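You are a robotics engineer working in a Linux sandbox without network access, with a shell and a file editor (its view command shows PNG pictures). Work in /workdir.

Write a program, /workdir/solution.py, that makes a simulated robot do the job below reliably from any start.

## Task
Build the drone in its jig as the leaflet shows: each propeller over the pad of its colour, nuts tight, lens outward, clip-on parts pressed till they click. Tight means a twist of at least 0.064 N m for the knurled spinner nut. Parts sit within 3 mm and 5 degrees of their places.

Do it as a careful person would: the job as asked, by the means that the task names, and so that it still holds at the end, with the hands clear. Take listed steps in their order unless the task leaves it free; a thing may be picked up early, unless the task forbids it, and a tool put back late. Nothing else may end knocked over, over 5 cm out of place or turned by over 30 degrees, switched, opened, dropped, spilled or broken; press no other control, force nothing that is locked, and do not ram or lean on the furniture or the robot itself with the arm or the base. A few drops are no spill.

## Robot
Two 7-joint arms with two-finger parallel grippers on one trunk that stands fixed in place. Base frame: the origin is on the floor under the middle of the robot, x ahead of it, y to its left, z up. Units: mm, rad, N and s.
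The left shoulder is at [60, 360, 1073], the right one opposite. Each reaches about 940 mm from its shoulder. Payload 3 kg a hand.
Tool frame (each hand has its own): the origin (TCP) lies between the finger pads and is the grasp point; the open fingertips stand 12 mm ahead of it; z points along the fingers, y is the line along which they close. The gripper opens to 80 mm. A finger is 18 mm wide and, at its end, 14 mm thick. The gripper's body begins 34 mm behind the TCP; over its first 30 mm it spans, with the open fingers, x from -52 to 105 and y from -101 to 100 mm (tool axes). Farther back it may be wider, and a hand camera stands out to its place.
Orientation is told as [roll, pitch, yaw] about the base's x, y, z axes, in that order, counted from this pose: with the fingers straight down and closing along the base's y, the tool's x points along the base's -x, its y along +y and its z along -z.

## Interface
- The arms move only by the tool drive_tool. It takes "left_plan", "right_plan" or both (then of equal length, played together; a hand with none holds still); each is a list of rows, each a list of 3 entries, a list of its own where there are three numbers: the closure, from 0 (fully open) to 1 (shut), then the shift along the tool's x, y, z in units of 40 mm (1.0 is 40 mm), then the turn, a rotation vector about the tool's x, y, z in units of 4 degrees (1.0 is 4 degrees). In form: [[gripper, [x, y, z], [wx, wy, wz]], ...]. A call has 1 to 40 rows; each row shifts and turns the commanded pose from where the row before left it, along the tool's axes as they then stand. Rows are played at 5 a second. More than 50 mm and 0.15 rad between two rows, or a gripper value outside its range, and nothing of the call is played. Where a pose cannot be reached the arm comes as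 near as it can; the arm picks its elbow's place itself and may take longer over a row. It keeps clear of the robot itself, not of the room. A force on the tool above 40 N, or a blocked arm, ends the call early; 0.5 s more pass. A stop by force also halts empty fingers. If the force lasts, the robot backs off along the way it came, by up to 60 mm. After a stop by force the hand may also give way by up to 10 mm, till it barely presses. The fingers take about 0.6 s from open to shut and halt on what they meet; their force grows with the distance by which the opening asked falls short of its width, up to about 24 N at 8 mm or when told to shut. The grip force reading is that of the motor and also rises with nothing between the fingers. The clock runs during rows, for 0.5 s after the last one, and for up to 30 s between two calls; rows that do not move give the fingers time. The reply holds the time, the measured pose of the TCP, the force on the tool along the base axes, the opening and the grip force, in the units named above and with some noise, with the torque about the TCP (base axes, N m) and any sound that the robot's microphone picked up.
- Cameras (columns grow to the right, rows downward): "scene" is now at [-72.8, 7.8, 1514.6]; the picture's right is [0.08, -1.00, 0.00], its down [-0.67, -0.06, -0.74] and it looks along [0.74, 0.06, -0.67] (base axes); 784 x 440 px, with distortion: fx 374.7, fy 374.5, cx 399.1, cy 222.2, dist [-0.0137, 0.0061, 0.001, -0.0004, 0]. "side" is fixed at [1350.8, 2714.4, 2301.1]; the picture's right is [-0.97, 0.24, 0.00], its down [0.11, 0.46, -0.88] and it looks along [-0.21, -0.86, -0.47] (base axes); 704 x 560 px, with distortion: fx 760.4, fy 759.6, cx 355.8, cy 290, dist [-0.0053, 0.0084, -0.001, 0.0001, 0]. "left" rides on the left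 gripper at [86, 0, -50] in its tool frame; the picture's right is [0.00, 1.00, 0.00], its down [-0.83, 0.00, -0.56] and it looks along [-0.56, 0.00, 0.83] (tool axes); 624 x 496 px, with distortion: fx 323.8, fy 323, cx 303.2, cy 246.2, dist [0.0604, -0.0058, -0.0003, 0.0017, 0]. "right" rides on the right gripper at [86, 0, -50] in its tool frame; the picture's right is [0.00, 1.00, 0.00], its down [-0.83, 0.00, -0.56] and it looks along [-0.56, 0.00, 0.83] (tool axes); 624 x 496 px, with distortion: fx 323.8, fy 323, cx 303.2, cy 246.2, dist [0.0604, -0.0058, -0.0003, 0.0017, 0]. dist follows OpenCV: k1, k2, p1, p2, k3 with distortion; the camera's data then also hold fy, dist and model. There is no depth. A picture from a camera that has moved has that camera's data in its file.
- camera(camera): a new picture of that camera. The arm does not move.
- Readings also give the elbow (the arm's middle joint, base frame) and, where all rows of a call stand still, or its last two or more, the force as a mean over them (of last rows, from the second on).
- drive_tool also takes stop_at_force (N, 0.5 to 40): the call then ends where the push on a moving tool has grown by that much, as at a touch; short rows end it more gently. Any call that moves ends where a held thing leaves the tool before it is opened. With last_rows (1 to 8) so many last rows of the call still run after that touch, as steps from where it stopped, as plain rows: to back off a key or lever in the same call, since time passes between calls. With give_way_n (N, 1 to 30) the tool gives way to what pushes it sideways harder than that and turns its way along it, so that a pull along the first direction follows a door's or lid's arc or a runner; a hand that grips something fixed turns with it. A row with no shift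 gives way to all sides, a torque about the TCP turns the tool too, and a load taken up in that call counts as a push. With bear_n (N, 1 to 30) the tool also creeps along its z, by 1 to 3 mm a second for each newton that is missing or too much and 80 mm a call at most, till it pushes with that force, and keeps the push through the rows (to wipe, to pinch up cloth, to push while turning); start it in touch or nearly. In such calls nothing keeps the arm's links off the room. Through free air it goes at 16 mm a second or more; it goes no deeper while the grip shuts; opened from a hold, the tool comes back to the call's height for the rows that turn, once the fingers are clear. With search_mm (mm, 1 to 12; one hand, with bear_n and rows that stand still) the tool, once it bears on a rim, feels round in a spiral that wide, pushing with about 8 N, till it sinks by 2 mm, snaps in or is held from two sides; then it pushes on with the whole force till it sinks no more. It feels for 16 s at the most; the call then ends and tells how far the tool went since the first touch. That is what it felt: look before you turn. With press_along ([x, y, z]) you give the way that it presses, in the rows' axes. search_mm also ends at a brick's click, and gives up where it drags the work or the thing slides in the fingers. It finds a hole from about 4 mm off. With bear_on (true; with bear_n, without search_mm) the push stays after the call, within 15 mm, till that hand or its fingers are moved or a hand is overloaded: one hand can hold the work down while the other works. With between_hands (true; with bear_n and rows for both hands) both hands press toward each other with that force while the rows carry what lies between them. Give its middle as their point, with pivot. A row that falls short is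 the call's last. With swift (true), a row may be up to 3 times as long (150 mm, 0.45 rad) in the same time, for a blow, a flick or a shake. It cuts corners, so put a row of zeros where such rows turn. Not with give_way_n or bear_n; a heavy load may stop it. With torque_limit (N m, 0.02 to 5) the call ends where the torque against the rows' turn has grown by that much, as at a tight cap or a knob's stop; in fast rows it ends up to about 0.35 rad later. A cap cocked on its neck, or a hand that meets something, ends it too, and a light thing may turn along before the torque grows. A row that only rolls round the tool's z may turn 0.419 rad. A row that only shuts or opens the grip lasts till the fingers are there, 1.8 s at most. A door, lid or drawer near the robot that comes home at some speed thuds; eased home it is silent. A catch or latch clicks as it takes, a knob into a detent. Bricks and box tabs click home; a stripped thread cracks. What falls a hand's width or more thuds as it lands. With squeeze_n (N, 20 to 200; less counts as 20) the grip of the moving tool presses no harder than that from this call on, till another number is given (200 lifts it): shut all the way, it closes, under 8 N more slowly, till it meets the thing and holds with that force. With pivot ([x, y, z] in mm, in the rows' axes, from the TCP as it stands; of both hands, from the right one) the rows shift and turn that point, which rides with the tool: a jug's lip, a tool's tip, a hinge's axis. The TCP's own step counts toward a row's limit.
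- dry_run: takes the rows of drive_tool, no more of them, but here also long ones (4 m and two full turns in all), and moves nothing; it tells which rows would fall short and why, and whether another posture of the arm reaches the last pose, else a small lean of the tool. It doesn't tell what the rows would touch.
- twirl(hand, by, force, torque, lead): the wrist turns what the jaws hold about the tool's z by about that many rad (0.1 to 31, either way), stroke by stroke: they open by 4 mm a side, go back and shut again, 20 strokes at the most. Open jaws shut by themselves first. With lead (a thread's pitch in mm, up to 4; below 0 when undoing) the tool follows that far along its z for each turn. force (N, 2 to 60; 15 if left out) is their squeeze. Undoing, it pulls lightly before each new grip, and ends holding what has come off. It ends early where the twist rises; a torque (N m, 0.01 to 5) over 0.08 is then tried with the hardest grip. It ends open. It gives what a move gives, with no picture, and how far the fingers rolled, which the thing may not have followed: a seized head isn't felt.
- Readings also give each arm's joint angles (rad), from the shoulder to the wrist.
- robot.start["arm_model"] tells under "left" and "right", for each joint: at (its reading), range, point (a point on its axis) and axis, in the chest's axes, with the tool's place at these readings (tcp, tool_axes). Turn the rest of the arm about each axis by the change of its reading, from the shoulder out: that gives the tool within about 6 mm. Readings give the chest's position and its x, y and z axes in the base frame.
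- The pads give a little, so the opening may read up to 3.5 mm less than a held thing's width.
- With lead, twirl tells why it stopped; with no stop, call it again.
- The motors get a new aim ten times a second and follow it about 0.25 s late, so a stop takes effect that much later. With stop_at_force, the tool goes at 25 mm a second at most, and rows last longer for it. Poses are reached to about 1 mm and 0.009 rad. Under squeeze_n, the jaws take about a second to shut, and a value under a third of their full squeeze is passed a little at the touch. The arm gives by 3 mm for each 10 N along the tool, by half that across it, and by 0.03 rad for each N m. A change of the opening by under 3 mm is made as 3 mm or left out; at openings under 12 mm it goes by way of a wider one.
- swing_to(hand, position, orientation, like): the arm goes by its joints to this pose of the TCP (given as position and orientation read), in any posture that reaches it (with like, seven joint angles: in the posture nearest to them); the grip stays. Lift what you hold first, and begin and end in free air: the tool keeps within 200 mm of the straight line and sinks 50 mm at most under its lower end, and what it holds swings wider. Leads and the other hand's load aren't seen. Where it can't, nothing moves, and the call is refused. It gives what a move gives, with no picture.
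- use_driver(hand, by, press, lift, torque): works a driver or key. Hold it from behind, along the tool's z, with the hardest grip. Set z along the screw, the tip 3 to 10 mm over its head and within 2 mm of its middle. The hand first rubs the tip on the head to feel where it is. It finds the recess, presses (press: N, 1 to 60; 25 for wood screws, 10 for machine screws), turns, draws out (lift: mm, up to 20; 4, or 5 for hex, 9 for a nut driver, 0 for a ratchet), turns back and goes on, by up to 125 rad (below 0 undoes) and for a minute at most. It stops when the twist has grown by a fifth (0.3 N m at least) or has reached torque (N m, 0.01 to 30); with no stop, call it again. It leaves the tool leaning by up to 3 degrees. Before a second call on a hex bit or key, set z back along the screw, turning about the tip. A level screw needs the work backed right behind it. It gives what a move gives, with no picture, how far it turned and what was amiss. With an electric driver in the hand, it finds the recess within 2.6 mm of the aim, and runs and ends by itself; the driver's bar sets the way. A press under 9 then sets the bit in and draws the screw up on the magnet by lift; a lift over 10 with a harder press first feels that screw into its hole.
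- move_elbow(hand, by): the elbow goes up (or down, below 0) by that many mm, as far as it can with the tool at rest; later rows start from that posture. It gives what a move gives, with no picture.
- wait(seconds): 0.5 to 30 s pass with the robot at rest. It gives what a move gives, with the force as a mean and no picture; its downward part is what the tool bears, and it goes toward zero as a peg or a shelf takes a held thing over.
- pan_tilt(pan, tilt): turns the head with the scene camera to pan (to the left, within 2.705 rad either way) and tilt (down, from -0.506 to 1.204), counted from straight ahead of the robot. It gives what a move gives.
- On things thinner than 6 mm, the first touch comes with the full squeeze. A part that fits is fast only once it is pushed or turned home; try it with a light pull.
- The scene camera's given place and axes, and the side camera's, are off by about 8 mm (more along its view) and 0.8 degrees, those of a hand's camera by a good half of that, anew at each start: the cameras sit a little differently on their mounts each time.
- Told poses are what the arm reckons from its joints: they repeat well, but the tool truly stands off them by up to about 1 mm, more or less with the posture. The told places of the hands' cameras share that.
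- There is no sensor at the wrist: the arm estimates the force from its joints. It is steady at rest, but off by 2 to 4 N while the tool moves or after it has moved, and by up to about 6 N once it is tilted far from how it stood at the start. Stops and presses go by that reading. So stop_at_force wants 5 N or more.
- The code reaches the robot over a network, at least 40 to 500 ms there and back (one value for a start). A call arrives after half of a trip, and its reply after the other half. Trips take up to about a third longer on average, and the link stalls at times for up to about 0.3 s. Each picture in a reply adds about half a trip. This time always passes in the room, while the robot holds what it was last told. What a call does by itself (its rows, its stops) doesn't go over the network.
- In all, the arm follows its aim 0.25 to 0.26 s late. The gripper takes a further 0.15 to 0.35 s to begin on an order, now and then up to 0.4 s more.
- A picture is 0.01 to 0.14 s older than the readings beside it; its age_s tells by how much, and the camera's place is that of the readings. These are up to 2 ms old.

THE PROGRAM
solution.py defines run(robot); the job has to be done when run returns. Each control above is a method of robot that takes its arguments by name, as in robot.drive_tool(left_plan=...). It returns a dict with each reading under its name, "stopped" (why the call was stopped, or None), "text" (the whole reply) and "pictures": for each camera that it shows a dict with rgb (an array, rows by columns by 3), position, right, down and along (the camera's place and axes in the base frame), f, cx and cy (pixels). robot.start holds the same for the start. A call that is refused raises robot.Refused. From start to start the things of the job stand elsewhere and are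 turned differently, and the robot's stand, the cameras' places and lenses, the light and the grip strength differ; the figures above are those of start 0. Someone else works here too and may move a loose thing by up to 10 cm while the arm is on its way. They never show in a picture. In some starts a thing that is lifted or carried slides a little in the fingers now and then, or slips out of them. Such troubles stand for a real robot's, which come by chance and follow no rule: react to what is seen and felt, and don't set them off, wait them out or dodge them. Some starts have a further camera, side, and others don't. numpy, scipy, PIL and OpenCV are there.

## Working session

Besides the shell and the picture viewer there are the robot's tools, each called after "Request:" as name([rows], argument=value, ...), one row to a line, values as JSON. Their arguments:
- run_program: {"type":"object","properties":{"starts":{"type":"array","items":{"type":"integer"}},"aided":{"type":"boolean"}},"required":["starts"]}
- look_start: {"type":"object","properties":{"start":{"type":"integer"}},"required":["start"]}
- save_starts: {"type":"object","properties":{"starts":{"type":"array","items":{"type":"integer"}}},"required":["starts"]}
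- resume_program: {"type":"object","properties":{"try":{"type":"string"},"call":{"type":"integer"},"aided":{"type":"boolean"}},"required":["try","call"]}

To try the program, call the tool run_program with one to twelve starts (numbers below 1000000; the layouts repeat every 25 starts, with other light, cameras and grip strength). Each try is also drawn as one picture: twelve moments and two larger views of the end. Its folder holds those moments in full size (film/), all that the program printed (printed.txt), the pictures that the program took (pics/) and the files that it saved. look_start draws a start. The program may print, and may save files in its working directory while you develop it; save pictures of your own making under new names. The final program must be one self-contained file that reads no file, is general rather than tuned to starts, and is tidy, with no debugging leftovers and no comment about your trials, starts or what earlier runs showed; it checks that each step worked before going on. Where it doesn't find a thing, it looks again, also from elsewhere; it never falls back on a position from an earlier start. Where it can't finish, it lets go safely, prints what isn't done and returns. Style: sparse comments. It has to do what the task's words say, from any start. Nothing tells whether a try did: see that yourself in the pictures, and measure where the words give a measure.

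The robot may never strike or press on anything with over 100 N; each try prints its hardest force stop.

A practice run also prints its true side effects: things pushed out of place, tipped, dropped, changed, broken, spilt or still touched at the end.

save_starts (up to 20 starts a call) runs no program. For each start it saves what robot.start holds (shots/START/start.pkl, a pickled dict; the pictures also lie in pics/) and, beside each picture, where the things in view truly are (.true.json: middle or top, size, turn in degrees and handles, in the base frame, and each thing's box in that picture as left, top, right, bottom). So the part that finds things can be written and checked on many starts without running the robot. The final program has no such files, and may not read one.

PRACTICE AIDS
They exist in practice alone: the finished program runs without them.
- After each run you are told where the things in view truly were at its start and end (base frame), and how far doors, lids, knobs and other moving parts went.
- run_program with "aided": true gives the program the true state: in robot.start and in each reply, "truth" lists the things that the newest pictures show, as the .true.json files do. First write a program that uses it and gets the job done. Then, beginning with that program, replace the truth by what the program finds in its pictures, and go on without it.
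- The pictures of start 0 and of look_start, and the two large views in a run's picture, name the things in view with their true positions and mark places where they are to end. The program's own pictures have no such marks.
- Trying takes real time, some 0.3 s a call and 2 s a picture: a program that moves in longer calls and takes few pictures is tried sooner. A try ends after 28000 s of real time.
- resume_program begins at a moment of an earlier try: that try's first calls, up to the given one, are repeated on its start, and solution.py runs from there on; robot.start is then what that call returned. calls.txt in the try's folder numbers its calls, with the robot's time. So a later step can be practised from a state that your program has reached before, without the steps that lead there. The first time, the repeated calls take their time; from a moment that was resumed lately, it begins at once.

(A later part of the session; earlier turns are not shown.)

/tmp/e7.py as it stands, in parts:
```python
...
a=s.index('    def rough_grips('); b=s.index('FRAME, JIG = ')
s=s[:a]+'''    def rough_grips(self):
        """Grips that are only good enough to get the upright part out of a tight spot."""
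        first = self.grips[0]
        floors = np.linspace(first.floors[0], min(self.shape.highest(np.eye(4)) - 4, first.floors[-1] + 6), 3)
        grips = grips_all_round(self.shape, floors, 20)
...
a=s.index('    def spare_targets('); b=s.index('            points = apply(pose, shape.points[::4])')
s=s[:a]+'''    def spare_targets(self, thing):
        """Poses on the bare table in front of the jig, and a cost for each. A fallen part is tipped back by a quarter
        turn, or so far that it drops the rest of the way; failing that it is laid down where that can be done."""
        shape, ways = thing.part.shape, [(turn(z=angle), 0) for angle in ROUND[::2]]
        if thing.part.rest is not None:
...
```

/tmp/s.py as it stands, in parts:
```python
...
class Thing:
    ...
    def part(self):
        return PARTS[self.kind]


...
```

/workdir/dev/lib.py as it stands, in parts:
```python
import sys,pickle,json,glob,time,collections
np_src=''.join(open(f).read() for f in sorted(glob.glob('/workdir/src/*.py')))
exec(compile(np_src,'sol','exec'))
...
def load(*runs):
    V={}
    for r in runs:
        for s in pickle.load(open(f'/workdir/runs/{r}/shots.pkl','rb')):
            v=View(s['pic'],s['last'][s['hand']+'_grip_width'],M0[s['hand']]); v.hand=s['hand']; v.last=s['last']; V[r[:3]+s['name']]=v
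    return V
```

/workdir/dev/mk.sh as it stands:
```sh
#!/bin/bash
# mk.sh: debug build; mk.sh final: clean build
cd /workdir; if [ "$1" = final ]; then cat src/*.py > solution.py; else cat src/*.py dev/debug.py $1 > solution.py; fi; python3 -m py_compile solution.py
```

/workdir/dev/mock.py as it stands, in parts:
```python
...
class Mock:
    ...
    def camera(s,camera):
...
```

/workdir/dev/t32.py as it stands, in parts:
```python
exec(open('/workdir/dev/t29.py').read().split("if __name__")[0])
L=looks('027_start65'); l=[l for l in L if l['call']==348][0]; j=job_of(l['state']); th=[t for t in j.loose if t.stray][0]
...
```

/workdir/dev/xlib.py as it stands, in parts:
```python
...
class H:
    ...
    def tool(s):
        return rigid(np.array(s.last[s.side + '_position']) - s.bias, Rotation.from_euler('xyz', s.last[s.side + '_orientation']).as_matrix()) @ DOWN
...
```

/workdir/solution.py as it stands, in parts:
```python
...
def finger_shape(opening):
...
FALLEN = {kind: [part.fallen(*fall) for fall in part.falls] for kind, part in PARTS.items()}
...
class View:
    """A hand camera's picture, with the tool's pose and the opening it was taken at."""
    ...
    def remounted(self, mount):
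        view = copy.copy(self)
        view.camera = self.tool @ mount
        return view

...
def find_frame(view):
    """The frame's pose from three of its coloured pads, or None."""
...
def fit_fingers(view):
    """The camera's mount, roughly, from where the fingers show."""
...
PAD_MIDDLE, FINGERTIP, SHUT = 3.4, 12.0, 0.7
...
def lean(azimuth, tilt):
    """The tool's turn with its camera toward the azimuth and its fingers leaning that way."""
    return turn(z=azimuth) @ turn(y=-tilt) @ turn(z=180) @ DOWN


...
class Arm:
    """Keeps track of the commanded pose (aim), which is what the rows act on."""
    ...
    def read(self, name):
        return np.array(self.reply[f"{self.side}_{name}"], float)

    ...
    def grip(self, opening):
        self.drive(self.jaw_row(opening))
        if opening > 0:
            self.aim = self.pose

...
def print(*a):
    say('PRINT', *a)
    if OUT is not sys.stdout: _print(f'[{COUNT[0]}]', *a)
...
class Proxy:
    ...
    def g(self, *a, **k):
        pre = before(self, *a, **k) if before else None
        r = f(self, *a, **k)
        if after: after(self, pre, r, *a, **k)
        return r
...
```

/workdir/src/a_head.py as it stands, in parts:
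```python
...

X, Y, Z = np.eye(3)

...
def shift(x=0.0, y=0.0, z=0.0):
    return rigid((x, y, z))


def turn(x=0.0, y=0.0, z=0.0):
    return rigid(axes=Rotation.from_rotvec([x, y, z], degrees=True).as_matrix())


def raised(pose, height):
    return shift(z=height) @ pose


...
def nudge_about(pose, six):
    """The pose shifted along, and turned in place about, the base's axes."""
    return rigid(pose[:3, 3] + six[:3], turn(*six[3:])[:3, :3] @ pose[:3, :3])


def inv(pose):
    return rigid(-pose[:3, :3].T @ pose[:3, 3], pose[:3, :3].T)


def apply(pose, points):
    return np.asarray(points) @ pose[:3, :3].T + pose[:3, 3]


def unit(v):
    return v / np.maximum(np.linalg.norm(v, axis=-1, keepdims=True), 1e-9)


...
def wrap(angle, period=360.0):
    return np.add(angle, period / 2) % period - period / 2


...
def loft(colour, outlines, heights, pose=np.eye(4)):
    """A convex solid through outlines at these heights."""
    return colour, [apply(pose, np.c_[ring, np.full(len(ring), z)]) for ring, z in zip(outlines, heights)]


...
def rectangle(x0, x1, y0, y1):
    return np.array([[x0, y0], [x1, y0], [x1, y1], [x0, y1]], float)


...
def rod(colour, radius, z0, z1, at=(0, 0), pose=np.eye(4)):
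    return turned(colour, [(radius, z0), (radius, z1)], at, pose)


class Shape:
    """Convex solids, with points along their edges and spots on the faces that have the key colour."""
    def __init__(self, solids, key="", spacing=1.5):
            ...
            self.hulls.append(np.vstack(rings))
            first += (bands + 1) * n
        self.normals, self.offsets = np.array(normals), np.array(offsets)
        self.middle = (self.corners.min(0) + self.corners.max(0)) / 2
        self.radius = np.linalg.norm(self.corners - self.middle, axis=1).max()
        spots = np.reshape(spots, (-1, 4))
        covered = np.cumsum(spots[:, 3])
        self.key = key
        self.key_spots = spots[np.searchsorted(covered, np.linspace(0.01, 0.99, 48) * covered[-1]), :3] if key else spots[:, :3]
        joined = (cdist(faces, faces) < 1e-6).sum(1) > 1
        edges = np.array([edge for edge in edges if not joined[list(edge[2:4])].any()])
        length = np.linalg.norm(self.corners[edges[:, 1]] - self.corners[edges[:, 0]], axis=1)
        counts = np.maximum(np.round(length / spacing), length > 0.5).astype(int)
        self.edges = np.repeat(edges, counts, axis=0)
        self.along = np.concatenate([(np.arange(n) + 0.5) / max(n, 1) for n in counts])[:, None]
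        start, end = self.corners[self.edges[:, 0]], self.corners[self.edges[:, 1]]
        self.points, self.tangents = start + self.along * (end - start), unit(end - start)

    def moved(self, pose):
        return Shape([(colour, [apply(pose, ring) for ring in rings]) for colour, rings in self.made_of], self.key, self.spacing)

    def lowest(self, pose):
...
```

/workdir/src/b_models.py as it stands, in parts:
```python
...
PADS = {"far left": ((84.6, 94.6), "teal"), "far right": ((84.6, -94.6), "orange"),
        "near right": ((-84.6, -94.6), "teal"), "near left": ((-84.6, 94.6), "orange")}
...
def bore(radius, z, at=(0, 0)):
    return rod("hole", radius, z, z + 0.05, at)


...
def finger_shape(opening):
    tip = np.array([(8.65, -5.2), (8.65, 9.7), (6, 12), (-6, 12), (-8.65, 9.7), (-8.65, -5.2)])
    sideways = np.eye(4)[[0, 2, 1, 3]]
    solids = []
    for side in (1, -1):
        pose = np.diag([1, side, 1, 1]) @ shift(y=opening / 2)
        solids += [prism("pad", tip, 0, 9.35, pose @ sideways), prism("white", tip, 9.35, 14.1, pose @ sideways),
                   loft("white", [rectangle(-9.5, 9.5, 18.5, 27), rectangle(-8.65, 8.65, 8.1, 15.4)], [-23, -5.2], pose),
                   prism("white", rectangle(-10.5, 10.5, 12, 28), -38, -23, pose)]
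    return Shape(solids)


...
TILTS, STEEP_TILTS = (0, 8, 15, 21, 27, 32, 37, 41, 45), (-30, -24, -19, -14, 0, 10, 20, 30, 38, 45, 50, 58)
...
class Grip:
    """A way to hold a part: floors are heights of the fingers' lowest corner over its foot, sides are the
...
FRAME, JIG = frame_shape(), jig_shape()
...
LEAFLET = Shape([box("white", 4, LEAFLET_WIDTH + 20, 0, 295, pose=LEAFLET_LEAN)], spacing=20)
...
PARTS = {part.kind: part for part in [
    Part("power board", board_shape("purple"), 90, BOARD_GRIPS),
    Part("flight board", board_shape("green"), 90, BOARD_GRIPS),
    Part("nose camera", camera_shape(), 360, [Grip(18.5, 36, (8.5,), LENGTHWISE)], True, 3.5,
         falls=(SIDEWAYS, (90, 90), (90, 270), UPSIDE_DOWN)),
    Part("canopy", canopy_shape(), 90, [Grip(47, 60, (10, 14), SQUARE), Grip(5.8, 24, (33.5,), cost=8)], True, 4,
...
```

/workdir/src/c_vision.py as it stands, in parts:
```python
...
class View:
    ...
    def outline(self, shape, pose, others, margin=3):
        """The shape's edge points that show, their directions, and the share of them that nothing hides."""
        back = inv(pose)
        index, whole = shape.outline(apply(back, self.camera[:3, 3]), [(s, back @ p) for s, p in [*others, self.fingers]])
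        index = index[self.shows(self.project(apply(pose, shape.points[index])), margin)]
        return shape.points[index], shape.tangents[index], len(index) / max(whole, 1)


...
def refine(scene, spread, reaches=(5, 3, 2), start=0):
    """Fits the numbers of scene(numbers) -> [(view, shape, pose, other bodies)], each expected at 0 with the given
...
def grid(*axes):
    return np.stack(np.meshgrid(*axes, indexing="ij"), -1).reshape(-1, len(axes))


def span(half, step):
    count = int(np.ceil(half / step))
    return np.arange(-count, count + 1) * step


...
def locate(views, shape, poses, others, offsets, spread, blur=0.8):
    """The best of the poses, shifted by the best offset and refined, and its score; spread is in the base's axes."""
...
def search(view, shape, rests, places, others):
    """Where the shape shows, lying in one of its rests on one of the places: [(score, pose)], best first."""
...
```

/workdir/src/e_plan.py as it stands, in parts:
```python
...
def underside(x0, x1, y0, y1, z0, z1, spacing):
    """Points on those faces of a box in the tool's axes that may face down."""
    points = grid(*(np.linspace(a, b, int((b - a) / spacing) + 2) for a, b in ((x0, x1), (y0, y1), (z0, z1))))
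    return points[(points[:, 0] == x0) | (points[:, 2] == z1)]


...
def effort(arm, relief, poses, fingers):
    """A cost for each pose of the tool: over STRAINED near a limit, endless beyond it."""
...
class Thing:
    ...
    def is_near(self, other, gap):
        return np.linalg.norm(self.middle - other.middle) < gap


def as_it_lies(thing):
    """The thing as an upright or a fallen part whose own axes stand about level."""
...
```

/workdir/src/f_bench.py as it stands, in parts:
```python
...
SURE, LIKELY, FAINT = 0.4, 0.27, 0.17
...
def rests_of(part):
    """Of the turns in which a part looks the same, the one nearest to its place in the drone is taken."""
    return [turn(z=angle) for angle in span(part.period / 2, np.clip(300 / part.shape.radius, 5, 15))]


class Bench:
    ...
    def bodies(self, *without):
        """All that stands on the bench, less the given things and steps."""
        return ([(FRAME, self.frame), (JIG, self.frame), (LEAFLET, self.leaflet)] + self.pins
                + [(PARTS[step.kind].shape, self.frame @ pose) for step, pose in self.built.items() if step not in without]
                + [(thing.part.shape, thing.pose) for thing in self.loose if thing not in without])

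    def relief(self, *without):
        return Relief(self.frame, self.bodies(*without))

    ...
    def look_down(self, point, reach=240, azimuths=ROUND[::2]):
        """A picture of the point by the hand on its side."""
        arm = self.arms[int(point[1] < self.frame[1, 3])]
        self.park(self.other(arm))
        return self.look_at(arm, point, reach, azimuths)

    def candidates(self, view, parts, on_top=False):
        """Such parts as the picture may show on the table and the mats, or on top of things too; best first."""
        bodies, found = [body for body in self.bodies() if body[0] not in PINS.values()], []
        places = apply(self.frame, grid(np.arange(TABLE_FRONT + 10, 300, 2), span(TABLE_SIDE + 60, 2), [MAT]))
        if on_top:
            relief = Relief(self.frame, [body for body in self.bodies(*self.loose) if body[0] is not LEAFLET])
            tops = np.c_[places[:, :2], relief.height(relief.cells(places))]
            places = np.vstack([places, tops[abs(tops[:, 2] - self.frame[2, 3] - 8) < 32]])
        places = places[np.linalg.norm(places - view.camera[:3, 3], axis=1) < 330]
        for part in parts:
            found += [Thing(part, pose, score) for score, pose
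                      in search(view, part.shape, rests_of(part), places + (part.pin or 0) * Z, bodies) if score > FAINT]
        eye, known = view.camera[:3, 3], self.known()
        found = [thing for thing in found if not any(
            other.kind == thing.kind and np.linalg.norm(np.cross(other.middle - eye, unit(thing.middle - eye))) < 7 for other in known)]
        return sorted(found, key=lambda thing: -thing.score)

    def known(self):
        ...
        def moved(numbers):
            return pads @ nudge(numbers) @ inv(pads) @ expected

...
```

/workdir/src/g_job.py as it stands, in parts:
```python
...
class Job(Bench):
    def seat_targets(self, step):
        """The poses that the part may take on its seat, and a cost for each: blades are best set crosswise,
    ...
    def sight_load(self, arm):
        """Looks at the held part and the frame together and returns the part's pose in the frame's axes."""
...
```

Request:
resume_program(try="026_start65", call=341)

```text
start 65: the program ran to its end; ended at 677 s after 72 calls; force stops 0; side effects: none; picture: runs/028_start65/film.png
truly, at the start (base frame, mm): motor middle [588.0, -148.0, 757.0], turned -89.0 degrees; propeller middle [667.0, 371.0, 760.0], turned -82.0 degrees; motor middle [589.0, -213.0, 757.0], turned -89.0 degrees; propeller middle [736.0, 380.0, 760.0], turned -82.0 degrees; motor middle [653.0, -147.0, 757.0], turned -89.0 degrees; propeller middle [806.0, 389.0, 760.0], turned -82.0 degrees; motor middle [654.0, -212.0, 757.0], turned -89.0 degrees; propeller middle [875.0, 399.0, 760.0], turned -82.0 degrees; power board middle [728.0, -146.0, 752.0], turned -89.0 degrees; flight board middle [729.0, -221.0, 752.0], turned -89.0 degrees; knurled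 spinner nut middle [681.0, 269.0, 758.0], turned -82.0 degrees; knurled spinner nut middle [750.0, 279.0, 758.0], turned -82.0 degrees; knurled spinner nut middle [819.0, 288.0, 758.0], turned -82.0 degrees; knurled spinner nut middle [889.0, 298.0, 758.0], turned -82.0 degrees; nose camera middle [590.0, -283.0, 758.0], turned -89.0 degrees; canopy middle [813.0, -148.0, 767.0], turned -89.0 degrees
truly, at the end (base frame, mm): motor middle [685.0, -33.0, 791.0], turned -79.0 degrees; propeller middle [855.0, -34.0, 805.0], turned 150.0 degrees; propeller middle [685.0, -33.0, 805.0], turned -90.0 degrees; motor middle [856.0, -33.0, 791.0], turned -1.0 degrees; motor middle [686.0, 157.0, 791.0], turned -39.0 degrees; propeller middle [686.0, 157.0, 805.0], turned -20.0 degrees; knurled spinner nut middle [680.0, 269.0, 758.0], turned -82.0 degrees; knurled spinner nut middle [750.0, 279.0, 758.0], turned -82.0 degrees; knurled spinner nut middle [819.0, 288.0, 758.0], turned -82.0 degrees; nose camera middle [700.0, 62.0, 793.0], turned -90.0 degrees; canopy middle [754.0, 62.0, 802.0], turned -90.0 degrees; flight battery middle [820.0, 62.0, 796.0], turned -90.0 degrees; position puck middle [670.0, -284.0, 754.0], turned -89.0 degrees; tail aerial middle [790.0, -289.0, 781.0], turned -89.0 degrees; drone frame middle [772.0, 62.0, 783.0], turned -90.0 degrees; propeller holder middle [779.0, 363.0, 752.0], turned -82.0 degrees
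```

```bash
cd /workdir && cut -c1-220 runs/028_start65/log.txt | head -90; cat runs/028_start65/printed.txt | head
```

```text
[ 341      0] == install near right propeller real 0 cpu 0
[ 343    560]   cands [('teal propeller', 0.51, 718.0, 382.0), (('teal propeller', 45, 0), 0.22, 720.0, 380.0), (('teal propeller', 90, 0), 0.18, 723.0, 379.0)]
[ 345    565]   second teal propeller 0.67 [-47.45 318.22 -34.1 ] yaw 0 tilt 0.0
[ 345    565]  take teal propeller left cost 58.2 w16.28333333333333 [723.   379.46 747.01] az90 t0 W585 b36 r-90 s0 -> az70 t0 W519 b27 r-78 s0
[ 348    572]   follow teal propeller [723.   379.46 747.01] [ 0.19 -0.1  -0.11 -0.   -0.    0.04] 0.58 
[ 352    578]   took w 1.6 grip 36.0
[ 354    581]   load [-0.13 -0.96 -0.2  -0.09  0.   -0.24] [0.37, 0.36]
[ 357    585]   lower True off [-0.94 -0.34 -0.49] F [-0.1  0.1 -1. ]
[ 362    591]   set aside az90 t0 W501 b29 r-57 s0
[ 365    600]   cands [('teal propeller', 0.44, 576.0, 67.0), (('teal propeller', 45, 0), 0.26, 575.0, 68.0)]
[ 368    614]   second teal propeller 0.73 [-203.46    2.53  -39.3 ] yaw 5 tilt 0.0
[ 368    614]  take teal propeller right cost 11.1 w14 [567.05  63.74 741.81] az-85 t0 W583 b35 r-55 s0 -> az-90 t0 W620 b46 r-62 s0
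[ 372    624]   follow teal propeller [567.05  63.74 741.81] [ 0.36 -0.29 -0.66 -0.01 -0.   -0.04] 0.59 
[ 376    629]   took w 13.0 grip 35.7
[ 378    632]   load [ 0.08  0.64 -0.66  0.19  0.02  0.07] [0.91, 0.91]
[ 378    632]   frame [770.29  61.56 781.41] -0.05 [0.73, 0.73]
[ 378    632]   sight [ 0.3   0.58 28.62  0.08 -0.15  0.24] F [ 0.5 -1.   0. ] w 13.0
[ 382    636]   lower True off [-0.42 -0.15  0.53] F [ 0.3 -0.9  1.1]
[ 385    639]   frame [770.19  60.89 781.74] -0.04 [0.76, 0.76]
[ 385    639]   gauge near right propeller [  0.22   0.25  -0.61   0.     0.   179.75] 0.64
[ 385    639] == install near left propeller real 78 cpu 11
[ 385    639]  take orange propeller left cost 17.7 w14 [874.43 398.78 755.39] az53 t27 W689 b40 r-103 s34 -> az160 t27 W676 b84 r-1 s1
[ 389    649]   follow orange propeller [874.43 398.78 755.39] [ 0.33  0.01 -0.21  0.   -0.   -0.1 ] 0.66 
[ 393    654]   took w 12.8 grip 36.3
[ 395    658]   load [ 0.46 -0.14 -1.84 -0.48 -1.22  4.12] [0.56, 0.75]
[ 395    658]   frame [769.85  62.31 781.29] -0.05 [0.61, 0.22]
[ 395    658]   sight [ 0.38 -0.12 26.95 -0.4  -0.96  4.05] F [-0.1  0.6 -3.1] w 12.8
[ 397    661]   load [ 0.53 -0.2  -1.5  -0.57 -1.17  4.13] [0.55, 0.73]
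[ 397    661]   frame [770.09  62.32 781.26] -0.0 [0.66, 0.2]
[ 397    661]   sight [ 0.84  0.   29.28 -0.09  0.04  0.28] F [-0.2  0.6 -3.1] w 12.8
[ 402    666]   lower False off [ 1.09 -0.4   6.1 ] F [-1.5  1.1  0.5]
[ 403    666]   load [ 0.3  -0.17 -0.71 -0.41 -0.8   4.21] [0.56, 0.72]
[ 403    666]   frame [770.17  62.32 781.03] 0.09 [0.6, 0.46]
[ 403    666]   sight [ 1.01 -0.47  7.17  0.06  0.41  0.36] F [-1.5  1.1  0.5] w 12.8
[ 406    670]   load [ 0.16 -0.09 -0.98 -0.48 -0.96  4.16] [0.81, 0.79]
[ 406    670]   frame [770.26  62.37 781.03] 0.04 [0.66, 0.24]
[ 406    670]   sight [ 0.45 -0.09 28.44  0.07 -0.33 -0.34] F [ 1.   0.6 -2.7] w 12.8
[ 410    674]   lower True off [0.18 0.07 0.04] F [-0.7  1.8 -2.6]
[ 413    677]   frame [770.2   62.07 781.13] 0.03 [0.75, 0.33]
[ 413    677]   gauge near left propeller [-0.12 -0.   -0.51  0.    0.   70.36] 0.68
[ 413    677] end real 133 cpu 14
```

```bash
cd /workdir && dev/mk.sh final && python3 - <<'E'
import ast,re,collections
s=open('solution.py').read(); t=ast.parse(s)
names=collections.Counter(re.findall(r'[A-Za-z_]\w*',s))
defs=set()
for n in ast.walk(t):
    if isinstance(n,(ast.FunctionDef,ast.ClassDef)): defs.add(n.name)
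    if isinstance(n,ast.Name) and isinstance(n.ctx,ast.Store): defs.add(n.id)
    if isinstance(n,ast.Attribute) and isinstance(n.ctx,ast.Store): defs.add(n.attr)
    if isinstance(n,ast.arg): defs.add(n.arg)
    if isinstance(n,ast.alias): defs.add(n.asname or n.name)
print('once:',[d for d in defs if names[d]<2])
# unused locals
for f in ast.walk(t):
    if isinstance(f,ast.FunctionDef):
        st={n.id for n in ast.walk(f) if isinstance(n,ast.Name) and isinstance(n.ctx,ast.Store)}|{a.arg for a in f.args.args}
        ld={n.id for n in ast.walk(f) if isinstance(n,ast.Name) and isinstance(n.ctx,ast.Load)}
        u=st-ld-{'_','self'}
        if u: print(f.name,u)
L=s.split('\n'); print(len(L),'lines; longest',sorted(map(len,L))[-8:], 'over 125:',sum(len(l)>125 for l in L))
print([ (i+1,l.strip()) for i,l in enumerate(L) if '#' in l and '-----' not in l])
E
python3 -m pyflakes --version; python3 -m black --version
```

```text
once: ['run', 'Y', 'X']
1821 lines; longest [130, 131, 132, 132, 133, 133, 135, 136] over 125: 15
[(464, '# hue, how far it may be off, range of saturation, range of brightness'), (1581, '# one open finger nudges it over onto its hub')]
python3.13: No module named pyflakes
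python3.13: No module named black
```

```bash
cd /workdir && grep -n "\bX\b\|\bY\b" dev/*.py | head -5; awk 'length>120 {print FILENAME":"FNR": "length}' src/*.py | wc -l; awk 'length>120 {print FILENAME":"FNR}' src/*.py | tr '\n' ' '
```

```text
dev/col2.py:24:            sp=f.spots[f.colours[f.spots[:,4].astype(int)]=='white']; sp=sp[(f.normals[sp[:,3].astype(int)]@X)>.9]
dev/fit_parts.py:50:    for i,a in enumerate(at):Q.update({f'X{i}':a[0],f'Y{i}':a[1],f'A{i}':yaw})
dev/fit_parts.py:55:            for i in range(len(at)): out.append((v,0,fn,T@shift(Q[f'X{i}'],Q[f'Y{i}'],Q['Z'])@turn(z=Q[f'A{i}']),lambda v=v,c=c:[(fshape(v.opening),inv(c))]))
dev/geo.py:13:def proj(p,X):
dev/geo.py:14:    X=(np.array(X,float).reshape(-1,3)-p['position'])@camR(p)
36
src/a_head.py:161 src/a_head.py:172 src/b_models.py:58 src/b_models.py:87 src/b_models.py:97 src/b_models.py:184 src/b_models.py:226 src/c_vision.py:8 src/c_vision.py:10 src/c_vision.py:45 src/c_vision.py:75 src/c_vision.py:173 src/c_vision.py:197 src/c_vision.py:231 src/e_plan.py:24 src/e_plan.py:51 src/e_plan.py:144 src/f_bench.py:29 src/f_bench.py:62 src/f_bench.py:96 src/f_bench.py:127 src/f_bench.py:130 src/f_bench.py:152 src/f_bench.py:178 src/f_bench.py:181 src/f_bench.py:184 src/f_bench.py:192 src/f_bench.py:200 src/f_bench.py:223 src/f_bench.py:224 src/f_bench.py:237 src/f_bench.py:250 src/g_job.py:5 src/g_job.py:53 src/g_job.py:146 src/g_job.py:200 # notes (dev)
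```

```bash
cd /workdir && cp solution.py /tmp/before.py && cat > /tmp/wrap.py <<'E'
import sys
sys.path.insert(0,'/workdir/dev')
def sub(f,a,b):
    p='/workdir/src/'+f; s=open(p).read(); assert s.count(a)==1,(f,a,s.count(a)); open(p,'w').write(s.replace(a,b))
A,B,C,E_,F,G='a_head.py','b_models.py','c_vision.py','e_plan.py','f_bench.py','g_job.py'
sub(A,"X, Y, Z = np.eye(3)","Z = np.eye(3)[2]")
sub(A,"""        self.key_spots = spots[np.searchsorted(covered, np.linspace(0.01, 0.99, 48) * covered[-1]), :3] if key else spots[:, :3]
""","""        chosen = np.searchsorted(covered, np.linspace(0.01, 0.99, 48) * covered[-1]) if key else []
        self.key_spots = spots[chosen, :3]
""")
sub(A,"""        return Shape([(colour, [apply(pose, ring) for ring in rings]) for colour, rings in self.made_of], self.key, self.spacing)
""","""        solids = [(colour, [apply(pose, ring) for ring in rings]) for colour, rings in self.made_of]
        return Shape(solids, self.key, self.spacing)
""")
E
python3 /tmp/wrap.py && awk 'length>120 {print FILENAME":"FNR":"$0}' src/*.py
```

```text
src/b_models.py:58:    return Shape([loft("white", [foot, foot, 0.71 * foot], [0, 24.5, 33]), rod("black", 2.9, 33, 37.5), hollow], "white")
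src/b_models.py:87:    return Shape([rod("brass", 5.9, 0, 12.8), bore(3.4, 12.8), rod("black", 2.4, 12.8, 50), rod("red", 7.85, 50, 65.7)], "red")
src/b_models.py:97:                   loft("white", [rectangle(-9.5, 9.5, 18.5, 27), rectangle(-8.65, 8.65, 8.1, 15.4)], [-23, -5.2], pose),
src/b_models.py:184:                grips.append(Grip(np.ptp(between), opening, floors, (side,), (back,), cost + 25 * (side % 180 > 0), True))
src/b_models.py:226:PROPELLERS = [Step(f"{pad} propeller", f"{colour} propeller", shift(*at, 19), 17.2, True) for pad, (at, colour) in PADS.items()]
src/c_vision.py:8:COLOURS = {"orange": (26, 14, 0.42, 2, 0.25, 2), "teal": (185, 17, 0.42, 2, 0.2, 2), "yellow": (52, 14, 0.38, 2, 0.35, 2),
src/c_vision.py:10:           "green": (105, 45, 0.22, 2, 0.12, 2), "white": (0, 999, -1, 0.22, 0.55, 2), "black": (0, 999, -1, 0.45, -1, 0.36),
src/c_vision.py:45:            margins = (off - abs(wrap(h - hue))) / 10, np.minimum(s - s0, s1 - s) / 0.12, np.minimum(v - v0, v1 - v) / 0.12
src/c_vision.py:75:        index, whole = shape.outline(apply(back, self.camera[:3, 3]), [(s, back @ p) for s, p in [*others, self.fingers]])
src/c_vision.py:173:    numbers, share = refine(lambda numbers: [(view, shape, nudge_about(rough, numbers), others) for view in views], spread)
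src/c_vision.py:197:        pose, score = locate([view], shape, [seed], others, grid(span(3, 0.75), span(3, 0.75), [0]), [2, 2, 1, 0.1, 0.1, 4])
src/c_vision.py:231:                guesses.append((miss, shift(*eye) @ shift(foot.real, foot.imag, -drop) @ turn(z=-np.angle(factor, True))))
src/e_plan.py:24:    half = np.vstack([underside(-9, 9, inner, outer + 14, -5, 12, 3), underside(-9, 9, inner + 6, outer + 21, -14, -5, 4),
src/e_plan.py:51:                roofs = (offset - (self.origin + 2 * inside) @ normal[:, :2].T + np.hypot(*normal[:, :2].T)) / normal[:, 2]
src/e_plan.py:144:    tipped = as_it_lies(replace(thing, pose=thing.pose @ shift(z=5) @ turn(y=90 * np.sign(pitch) - pitch) @ shift(z=-5)))
src/f_bench.py:29:                + [(PARTS[step.kind].shape, self.frame @ pose) for step, pose in self.built.items() if step not in without]
src/f_bench.py:62:        poses = np.array([shift(*point) @ lean(azimuth, tilt) @ shift(*-ahead) for azimuth in azimuths for tilt in TILTS[:6]])
src/f_bench.py:96:            views = [self.look_at(arm, self.frame[:3, 3], 230, arm.sign * (middle + span(20, 10))) for middle in (180, 115, 50, -15)]
src/f_bench.py:127:                      in search(view, part.shape, rests_of(part), places + (part.pin or 0) * Z, bodies) if score > FAINT]
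src/f_bench.py:130:            other.kind == thing.kind and np.linalg.norm(np.cross(other.middle - eye, unit(thing.middle - eye))) < 7 for other in known)]
src/f_bench.py:152:        self.pins = [(PINS[thing.part.pin], raised(thing.pose, -thing.part.pin)) for thing in self.loose if thing.part.pin is not None]
src/f_bench.py:178:        second = self.look_down(middle, 170, sides[:10]) or self.look_down(middle, 170, sides[10:14]) or self.look_down(middle, 170)
src/f_bench.py:181:            offsets = (span(14, step)[:, None, None] * back / back[2] + grid(span(play, step), span(play, step), [0])).reshape(-1, 3)
src/f_bench.py:184:                poses = [about @ turn(*angles) @ inv(about) @ thing.pose for angles in grid(span(slant, 11), span(slant, 11), [0])]
src/f_bench.py:192:        if best.kind == "canopy" and best.part.rest is not None or any(best.is_near(other, 12) for other in self.doubtful):
src/f_bench.py:200:        pose, score = locate([view], thing.part.shape, poses, self.bodies(thing), grid(span(7, 0.75), span(7, 0.75), [0]),
src/f_bench.py:223:            around = [(FRAME, frame), *held] + [(PARTS[step.kind].shape, frame @ pose) for step, pose in self.built.items()]
src/f_bench.py:224:            return [(view, FRAME, frame, around[1:])] + [(view, PARTS["motor"].shape, frame @ step.seat, around) for step in motors]
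src/f_bench.py:237:        pads = shift(*apply(view.tool, PAD_MIDDLE * Z)) @ turn(z=np.degrees(np.arctan2(view.tool[1, 0], view.tool[0, 0])))
src/f_bench.py:250:        fits = [refine(lambda numbers: [(view, shape, moved(numbers), others)], np.hypot(spread, start / 2), start=start)
src/g_job.py:5:SPARE_PLACES = [(-160, 0), (-175, -55), (-175, 55), (-200, 0), (-205, -85), (-205, 85), (-135, 0), (-205, -40), (-205, 40),
src/g_job.py:53:            return plan_carry(self.arms, thing, thing.part.grips, self.relief(thing, *gone), *self.seat_targets(step), step.spins)
src/g_job.py:146:        target = targets[(np.minimum(effort(arm, self.relief(), targets @ load.hold, load.grip.fingers), 1e3) + costs).argmin()]
src/g_job.py:200:            if arm.clicks > clicks or (arm.pose - goal)[2, 3] < part.proud or (self.sight_load(arm) - seat)[2, 3] < part.proud:
```

```bash
cd /workdir && cat > /tmp/wrap2.py <<'E'
def sub(f,a,b):
    p='/workdir/src/'+f; s=open(p).read(); assert s.count(a)==1,(f,a,s.count(a)); open(p,'w').write(s.replace(a,b))
def brk(f,before,after,indent):
    sub(f,before+' '+after,before+'\n'+' '*indent+after)
A,B,C,E_,F,G='a_head.py','b_models.py','c_vision.py','e_plan.py','f_bench.py','g_job.py'
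sub(B,'''    return Shape([loft("white", [foot, foot, 0.71 * foot], [0, 24.5, 33]), rod("black", 2.9, 33, 37.5), hollow], "white")''',
'''    shell = loft("white", [foot, foot, 0.71 * foot], [0, 24.5, 33])
    return Shape([shell, rod("black", 2.9, 33, 37.5), hollow], "white")''')
brk(B,'bore(3.4, 12.8), rod("black", 2.4, 12.8, 50),','rod("red", 7.85, 50, 65.7)]',18)
sub(B,'''    sideways = np.eye(4)[[0, 2, 1, 3]]
''','''    neck = [rectangle(-9.5, 9.5, 18.5, 27), rectangle(-8.65, 8.65, 8.1, 15.4)]
    sideways = np.eye(4)[[0, 2, 1, 3]]
''')
sub(B,'loft("white", [rectangle(-9.5, 9.5, 18.5, 27), rectangle(-8.65, 8.65, 8.1, 15.4)], [-23, -5.2], pose)','loft("white", neck, [-23, -5.2], pose)')
sub(B,'''                grips.append(Grip(np.ptp(between), opening, floors, (side,), (back,), cost + 25 * (side % 180 > 0), True))''',
'''                askew = side % 180 > 0
                grips.append(Grip(np.ptp(between), opening, floors, (side,), (back,), cost + 25 * askew, True))''')
brk(B,'shift(*at, 19), 17.2, True)','for pad, (at, colour) in PADS.items()]',14)
s=open('/workdir/src/'+C).read(); i=s.index('COLOURS = {'); j=s.index('}',i)+1
s=s[:i]+'''COLOURS = {"orange": (26, 14, 0.42, 2, 0.25, 2), "teal": (185, 17, 0.42, 2, 0.2, 2),
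           "yellow": (52, 14, 0.38, 2, 0.35, 2), "red": (0, 16, 0.45, 2, 0.12, 2),
           "blue": (220, 20, 0.42, 2, 0.15, 2), "purple": (268, 32, 0.16, 2, 0.15, 2),
           "green": (105, 45, 0.22, 2, 0.12, 2), "white": (0, 999, -1, 0.22, 0.55, 2),
           "black": (0, 999, -1, 0.45, -1, 0.36), "steel": (0, 999, -1, 0.26, 0.2, 2)}'''+s[j:]
open('/workdir/src/'+C,'w').write(s)
sub(C,'''            margins = (off - abs(wrap(h - hue))) / 10, np.minimum(s - s0, s1 - s) / 0.12, np.minimum(v - v0, v1 - v) / 0.12''',
'''            margins = [(off - abs(wrap(h - hue))) / 10, np.minimum(s - s0, s1 - s) / 0.12,
                       np.minimum(v - v0, v1 - v) / 0.12]''')
sub(C,'''        index, whole = shape.outline(apply(back, self.camera[:3, 3]), [(s, back @ p) for s, p in [*others, self.fingers]])''',
'''        around = [(other, back @ at) for other, at in [*others, self.fingers]]
        index, whole = shape.outline(apply(back, self.camera[:3, 3]), around)''')
sub(C,'refine(lambda numbers: [(view, shape, nudge_about(rough, numbers), others) for view in views], spread)','refine(lambda six: [(view, shape, nudge_about(rough, six), others) for view in views], spread)')
brk(C,'grid(span(3, 0.75), span(3, 0.75), [0]),','[2, 2, 1, 0.1, 0.1, 4])',29)
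sub(C,'''                guesses.append((miss, shift(*eye) @ shift(foot.real, foot.imag, -drop) @ turn(z=-np.angle(factor, True))))''',
'''                place = eye + [foot.real, foot.imag, -drop]
                guesses.append((miss, shift(*place) @ turn(z=-np.angle(factor, True))))''')
brk(E_,'underside(-9, 9, inner, outer + 14, -5, 12, 3),','underside(-9, 9, inner + 6',22)
sub(E_,'''                roofs = (offset - (self.origin + 2 * inside) @ normal[:, :2].T + np.hypot(*normal[:, :2].T)) / normal[:, 2]''',
'''                slope = normal[:, :2].T
                roofs = (offset - (self.origin + 2 * inside) @ slope + np.hypot(*slope)) / normal[:, 2]''')
sub(E_,'''    tipped = as_it_lies(replace(thing, pose=thing.pose @ shift(z=5) @ turn(y=90 * np.sign(pitch) - pitch) @ shift(z=-5)))''',
'''    flip = shift(z=5) @ turn(y=90 * np.sign(pitch) - pitch) @ shift(z=-5)
    tipped = as_it_lies(replace(thing, pose=thing.pose @ flip))''')
sub(F,'''        return ([(FRAME, self.frame), (JIG, self.frame), (LEAFLET, self.leaflet)] + self.pins
                + [(PARTS[step.kind].shape, self.frame @ pose) for step, pose in self.built.items() if step not in without]
                + [(thing.part.shape, thing.pose) for thing in self.loose if thing not in without])''',
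'''        return ([(FRAME, self.frame), (JIG, self.frame), (LEAFLET, self.leaflet)] + self.pins
                + [(PARTS[step.kind].shape, self.frame @ at) for step, at in self.built.items() if step not in without]
                + [(thing.part.shape, thing.pose) for thing in self.loose if thing not in without])''')
brk(F,'lean(azimuth, tilt) @ shift(*-ahead)','for azimuth in azimuths for tilt in TILTS[:6]])',26)
brk(F,'arm.sign * (middle + span(20, 10)))','for middle in (180, 115, 50, -15)]',21)
sub(F,'''            found += [Thing(part, pose, score) for score, pose
                      in search(view, part.shape, rests_of(part), places + (part.pin or 0) * Z, bodies) if score > FAINT]
        eye, known = view.camera[:3, 3], self.known()
        found = [thing for thing in found if not any(
            other.kind == thing.kind and np.linalg.norm(np.cross(other.middle - eye, unit(thing.middle - eye))) < 7 for other in known)]
        return sorted(found, key=lambda thing: -thing.score)
''','''            matches = search(view, part.shape, rests_of(part), places + (part.pin or 0) * Z, bodies)
            found += [Thing(part, pose, score) for score, pose in matches if score > FAINT]
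        eye, known = view.camera[:3, 3], self.known()

        def is_known(thing):
            ray = unit(thing.middle - eye)
            return any(np.linalg.norm(np.cross(other.middle - eye, ray)) < 7
                       for other in known if other.kind == thing.kind)

        return sorted(itertools.filterfalse(is_known, found), key=lambda thing: -thing.score)
''')
brk(F,'raised(thing.pose, -thing.part.pin))','for thing in self.loose if thing.part.pin is not None]',21)
sub(F,'''        second = self.look_down(middle, 170, sides[:10]) or self.look_down(middle, 170, sides[10:14]) or self.look_down(middle, 170)''',
'''        second = (self.look_down(middle, 170, sides[:10]) or self.look_down(middle, 170, sides[10:14])
                  or self.look_down(middle, 170))''')
sub(F,'''            offsets = (span(14, step)[:, None, None] * back / back[2] + grid(span(play, step), span(play, step), [0])).reshape(-1, 3)''',
'''            along_sight = span(14, step)[:, None, None] * back / back[2]
            offsets = (along_sight + grid(span(play, step), span(play, step), [0])).reshape(-1, 3)''')
brk(F,'inv(about) @ thing.pose','for angles in grid(span(slant, 11)',25)
sub(F,'''        if best.kind == "canopy" and best.part.rest is not None or any(best.is_near(other, 12) for other in self.doubtful):''',
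'''        like_a_mat_corner = best.kind == "canopy" and best.part.rest is not None
        if like_a_mat_corner or any(best.is_near(other, 12) for other in self.doubtful):''')
sub(F,'''        pose, score = locate([view], thing.part.shape, poses, self.bodies(thing), grid(span(7, 0.75), span(7, 0.75), [0]),
                             [2, 2, 0.7, 0.1, 0.1, 3])''','''        offsets = grid(span(7, 0.75), span(7, 0.75), [0])
        pose, score = locate([view], thing.part.shape, poses, self.bodies(thing), offsets, [2, 2, 0.7, 0.1, 0.1, 3])''')
sub(F,'''            around = [(FRAME, frame), *held] + [(PARTS[step.kind].shape, frame @ pose) for step, pose in self.built.items()]
            return [(view, FRAME, frame, around[1:])] + [(view, PARTS["motor"].shape, frame @ step.seat, around) for step in motors]''',
'''            parts = [*held] + [(PARTS[step.kind].shape, frame @ pose) for step, pose in self.built.items()]
            return [(view, FRAME, frame, parts)] + [
                (view, PARTS["motor"].shape, frame @ step.seat, [(FRAME, frame), *parts]) for step in motors]''')
sub(F,'''        pads = shift(*apply(view.tool, PAD_MIDDLE * Z)) @ turn(z=np.degrees(np.arctan2(view.tool[1, 0], view.tool[0, 0])))''',
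'''        heading = np.degrees(np.arctan2(view.tool[1, 0], view.tool[0, 0]))
        pads = shift(*apply(view.tool, PAD_MIDDLE * Z)) @ turn(z=heading)''')
sub(F,'refine(lambda numbers: [(view, shape, moved(numbers), others)], np.hypot','refine(lambda six: [(view, shape, moved(six), others)], np.hypot')
sub(G,'''(-205, -40), (-205, 40),
                (-170, -100)''','''(-205, -40),
                (-205, 40), (-170, -100)''')
brk(G,'self.relief(thing, *gone),','*self.seat_targets(step), step.spins)',30)
sub(G,'''        target = targets[(np.minimum(effort(arm, self.relief(), targets @ load.hold, load.grip.fingers), 1e3) + costs).argmin()]''',
'''        costs += np.minimum(effort(arm, self.relief(), targets @ load.hold, load.grip.fingers), 1e3)
        target = targets[costs.argmin()]''')
sub(G,'''            if arm.clicks > clicks or (arm.pose - goal)[2, 3] < part.proud or (self.sight_load(arm) - seat)[2, 3] < part.proud:''',
'''            felt = arm.clicks > clicks or (arm.pose - goal)[2, 3] < part.proud
            if felt or (self.sight_load(arm) - seat)[2, 3] < part.proud:''')
E
python3 /tmp/wrap2.py && awk 'length>120 {print FILENAME":"FNR":"$0}' src/*.py; dev/mk.sh final; wc -l solution.py; (time OMP_NUM_THREADS=1 python3 dev/mock.py 3) 2>&1 | tail -8 | cut -c1-200
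```

```text
1851 solution.py
canopy 0 canopy True None
battery 0 battery True None
antenna 0 antenna True None
puck 0 puck True None

real	1m11.230s
user	1m9.315s
sys	0m1.959s
```

```bash
cd /workdir && OMP_NUM_THREADS=1 python3 - <<'E'
import importlib.util,numpy as np,pickle,sys
def load(p,n):
    s=importlib.util.spec_from_file_location(n,p); m=importlib.util.module_from_spec(s); sys.modules[n]=m; s.loader.exec_module(m); return m
a=load('/tmp/before.py','a'); b=load('solution.py','b')
for k in a.PARTS:
    for p,q in zip([a.PARTS[k],*a.FALLEN[k]],[b.PARTS[k],*b.FALLEN[k]]):
        assert np.allclose(p.shape.points,q.shape.points) and np.allclose(p.shape.key_spots,q.shape.key_spots) and [g.cost for g in p.grips]==[g.cost for g in q.grips]
assert a.COLOURS==b.COLOURS and a.SPARE_PLACES==b.SPARE_PLACES and np.allclose(a.finger_shape(30).points,b.finger_shape(30).points)
print(a.FRAME.key_spots.shape,b.FRAME.key_spots.shape)
st=pickle.load(open('shots/3/start.pkl','rb'))
class R: start=st
for m in (a,b):
    arm=m.Arm(R,'left'); v=m.View(st['pictures']['left'],arm.pose,80,m.TOLD_CAMERA); mt=m.fit_fingers(v); print(m.find_frame(v.remounted(mt))[:3,3])
E
dev/mk.sh
```

```text
(0, 3) (0, 3)
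[767.37625872  58.79019848 784.70593923]
[767.37625872  58.79019848 784.70593923]
```

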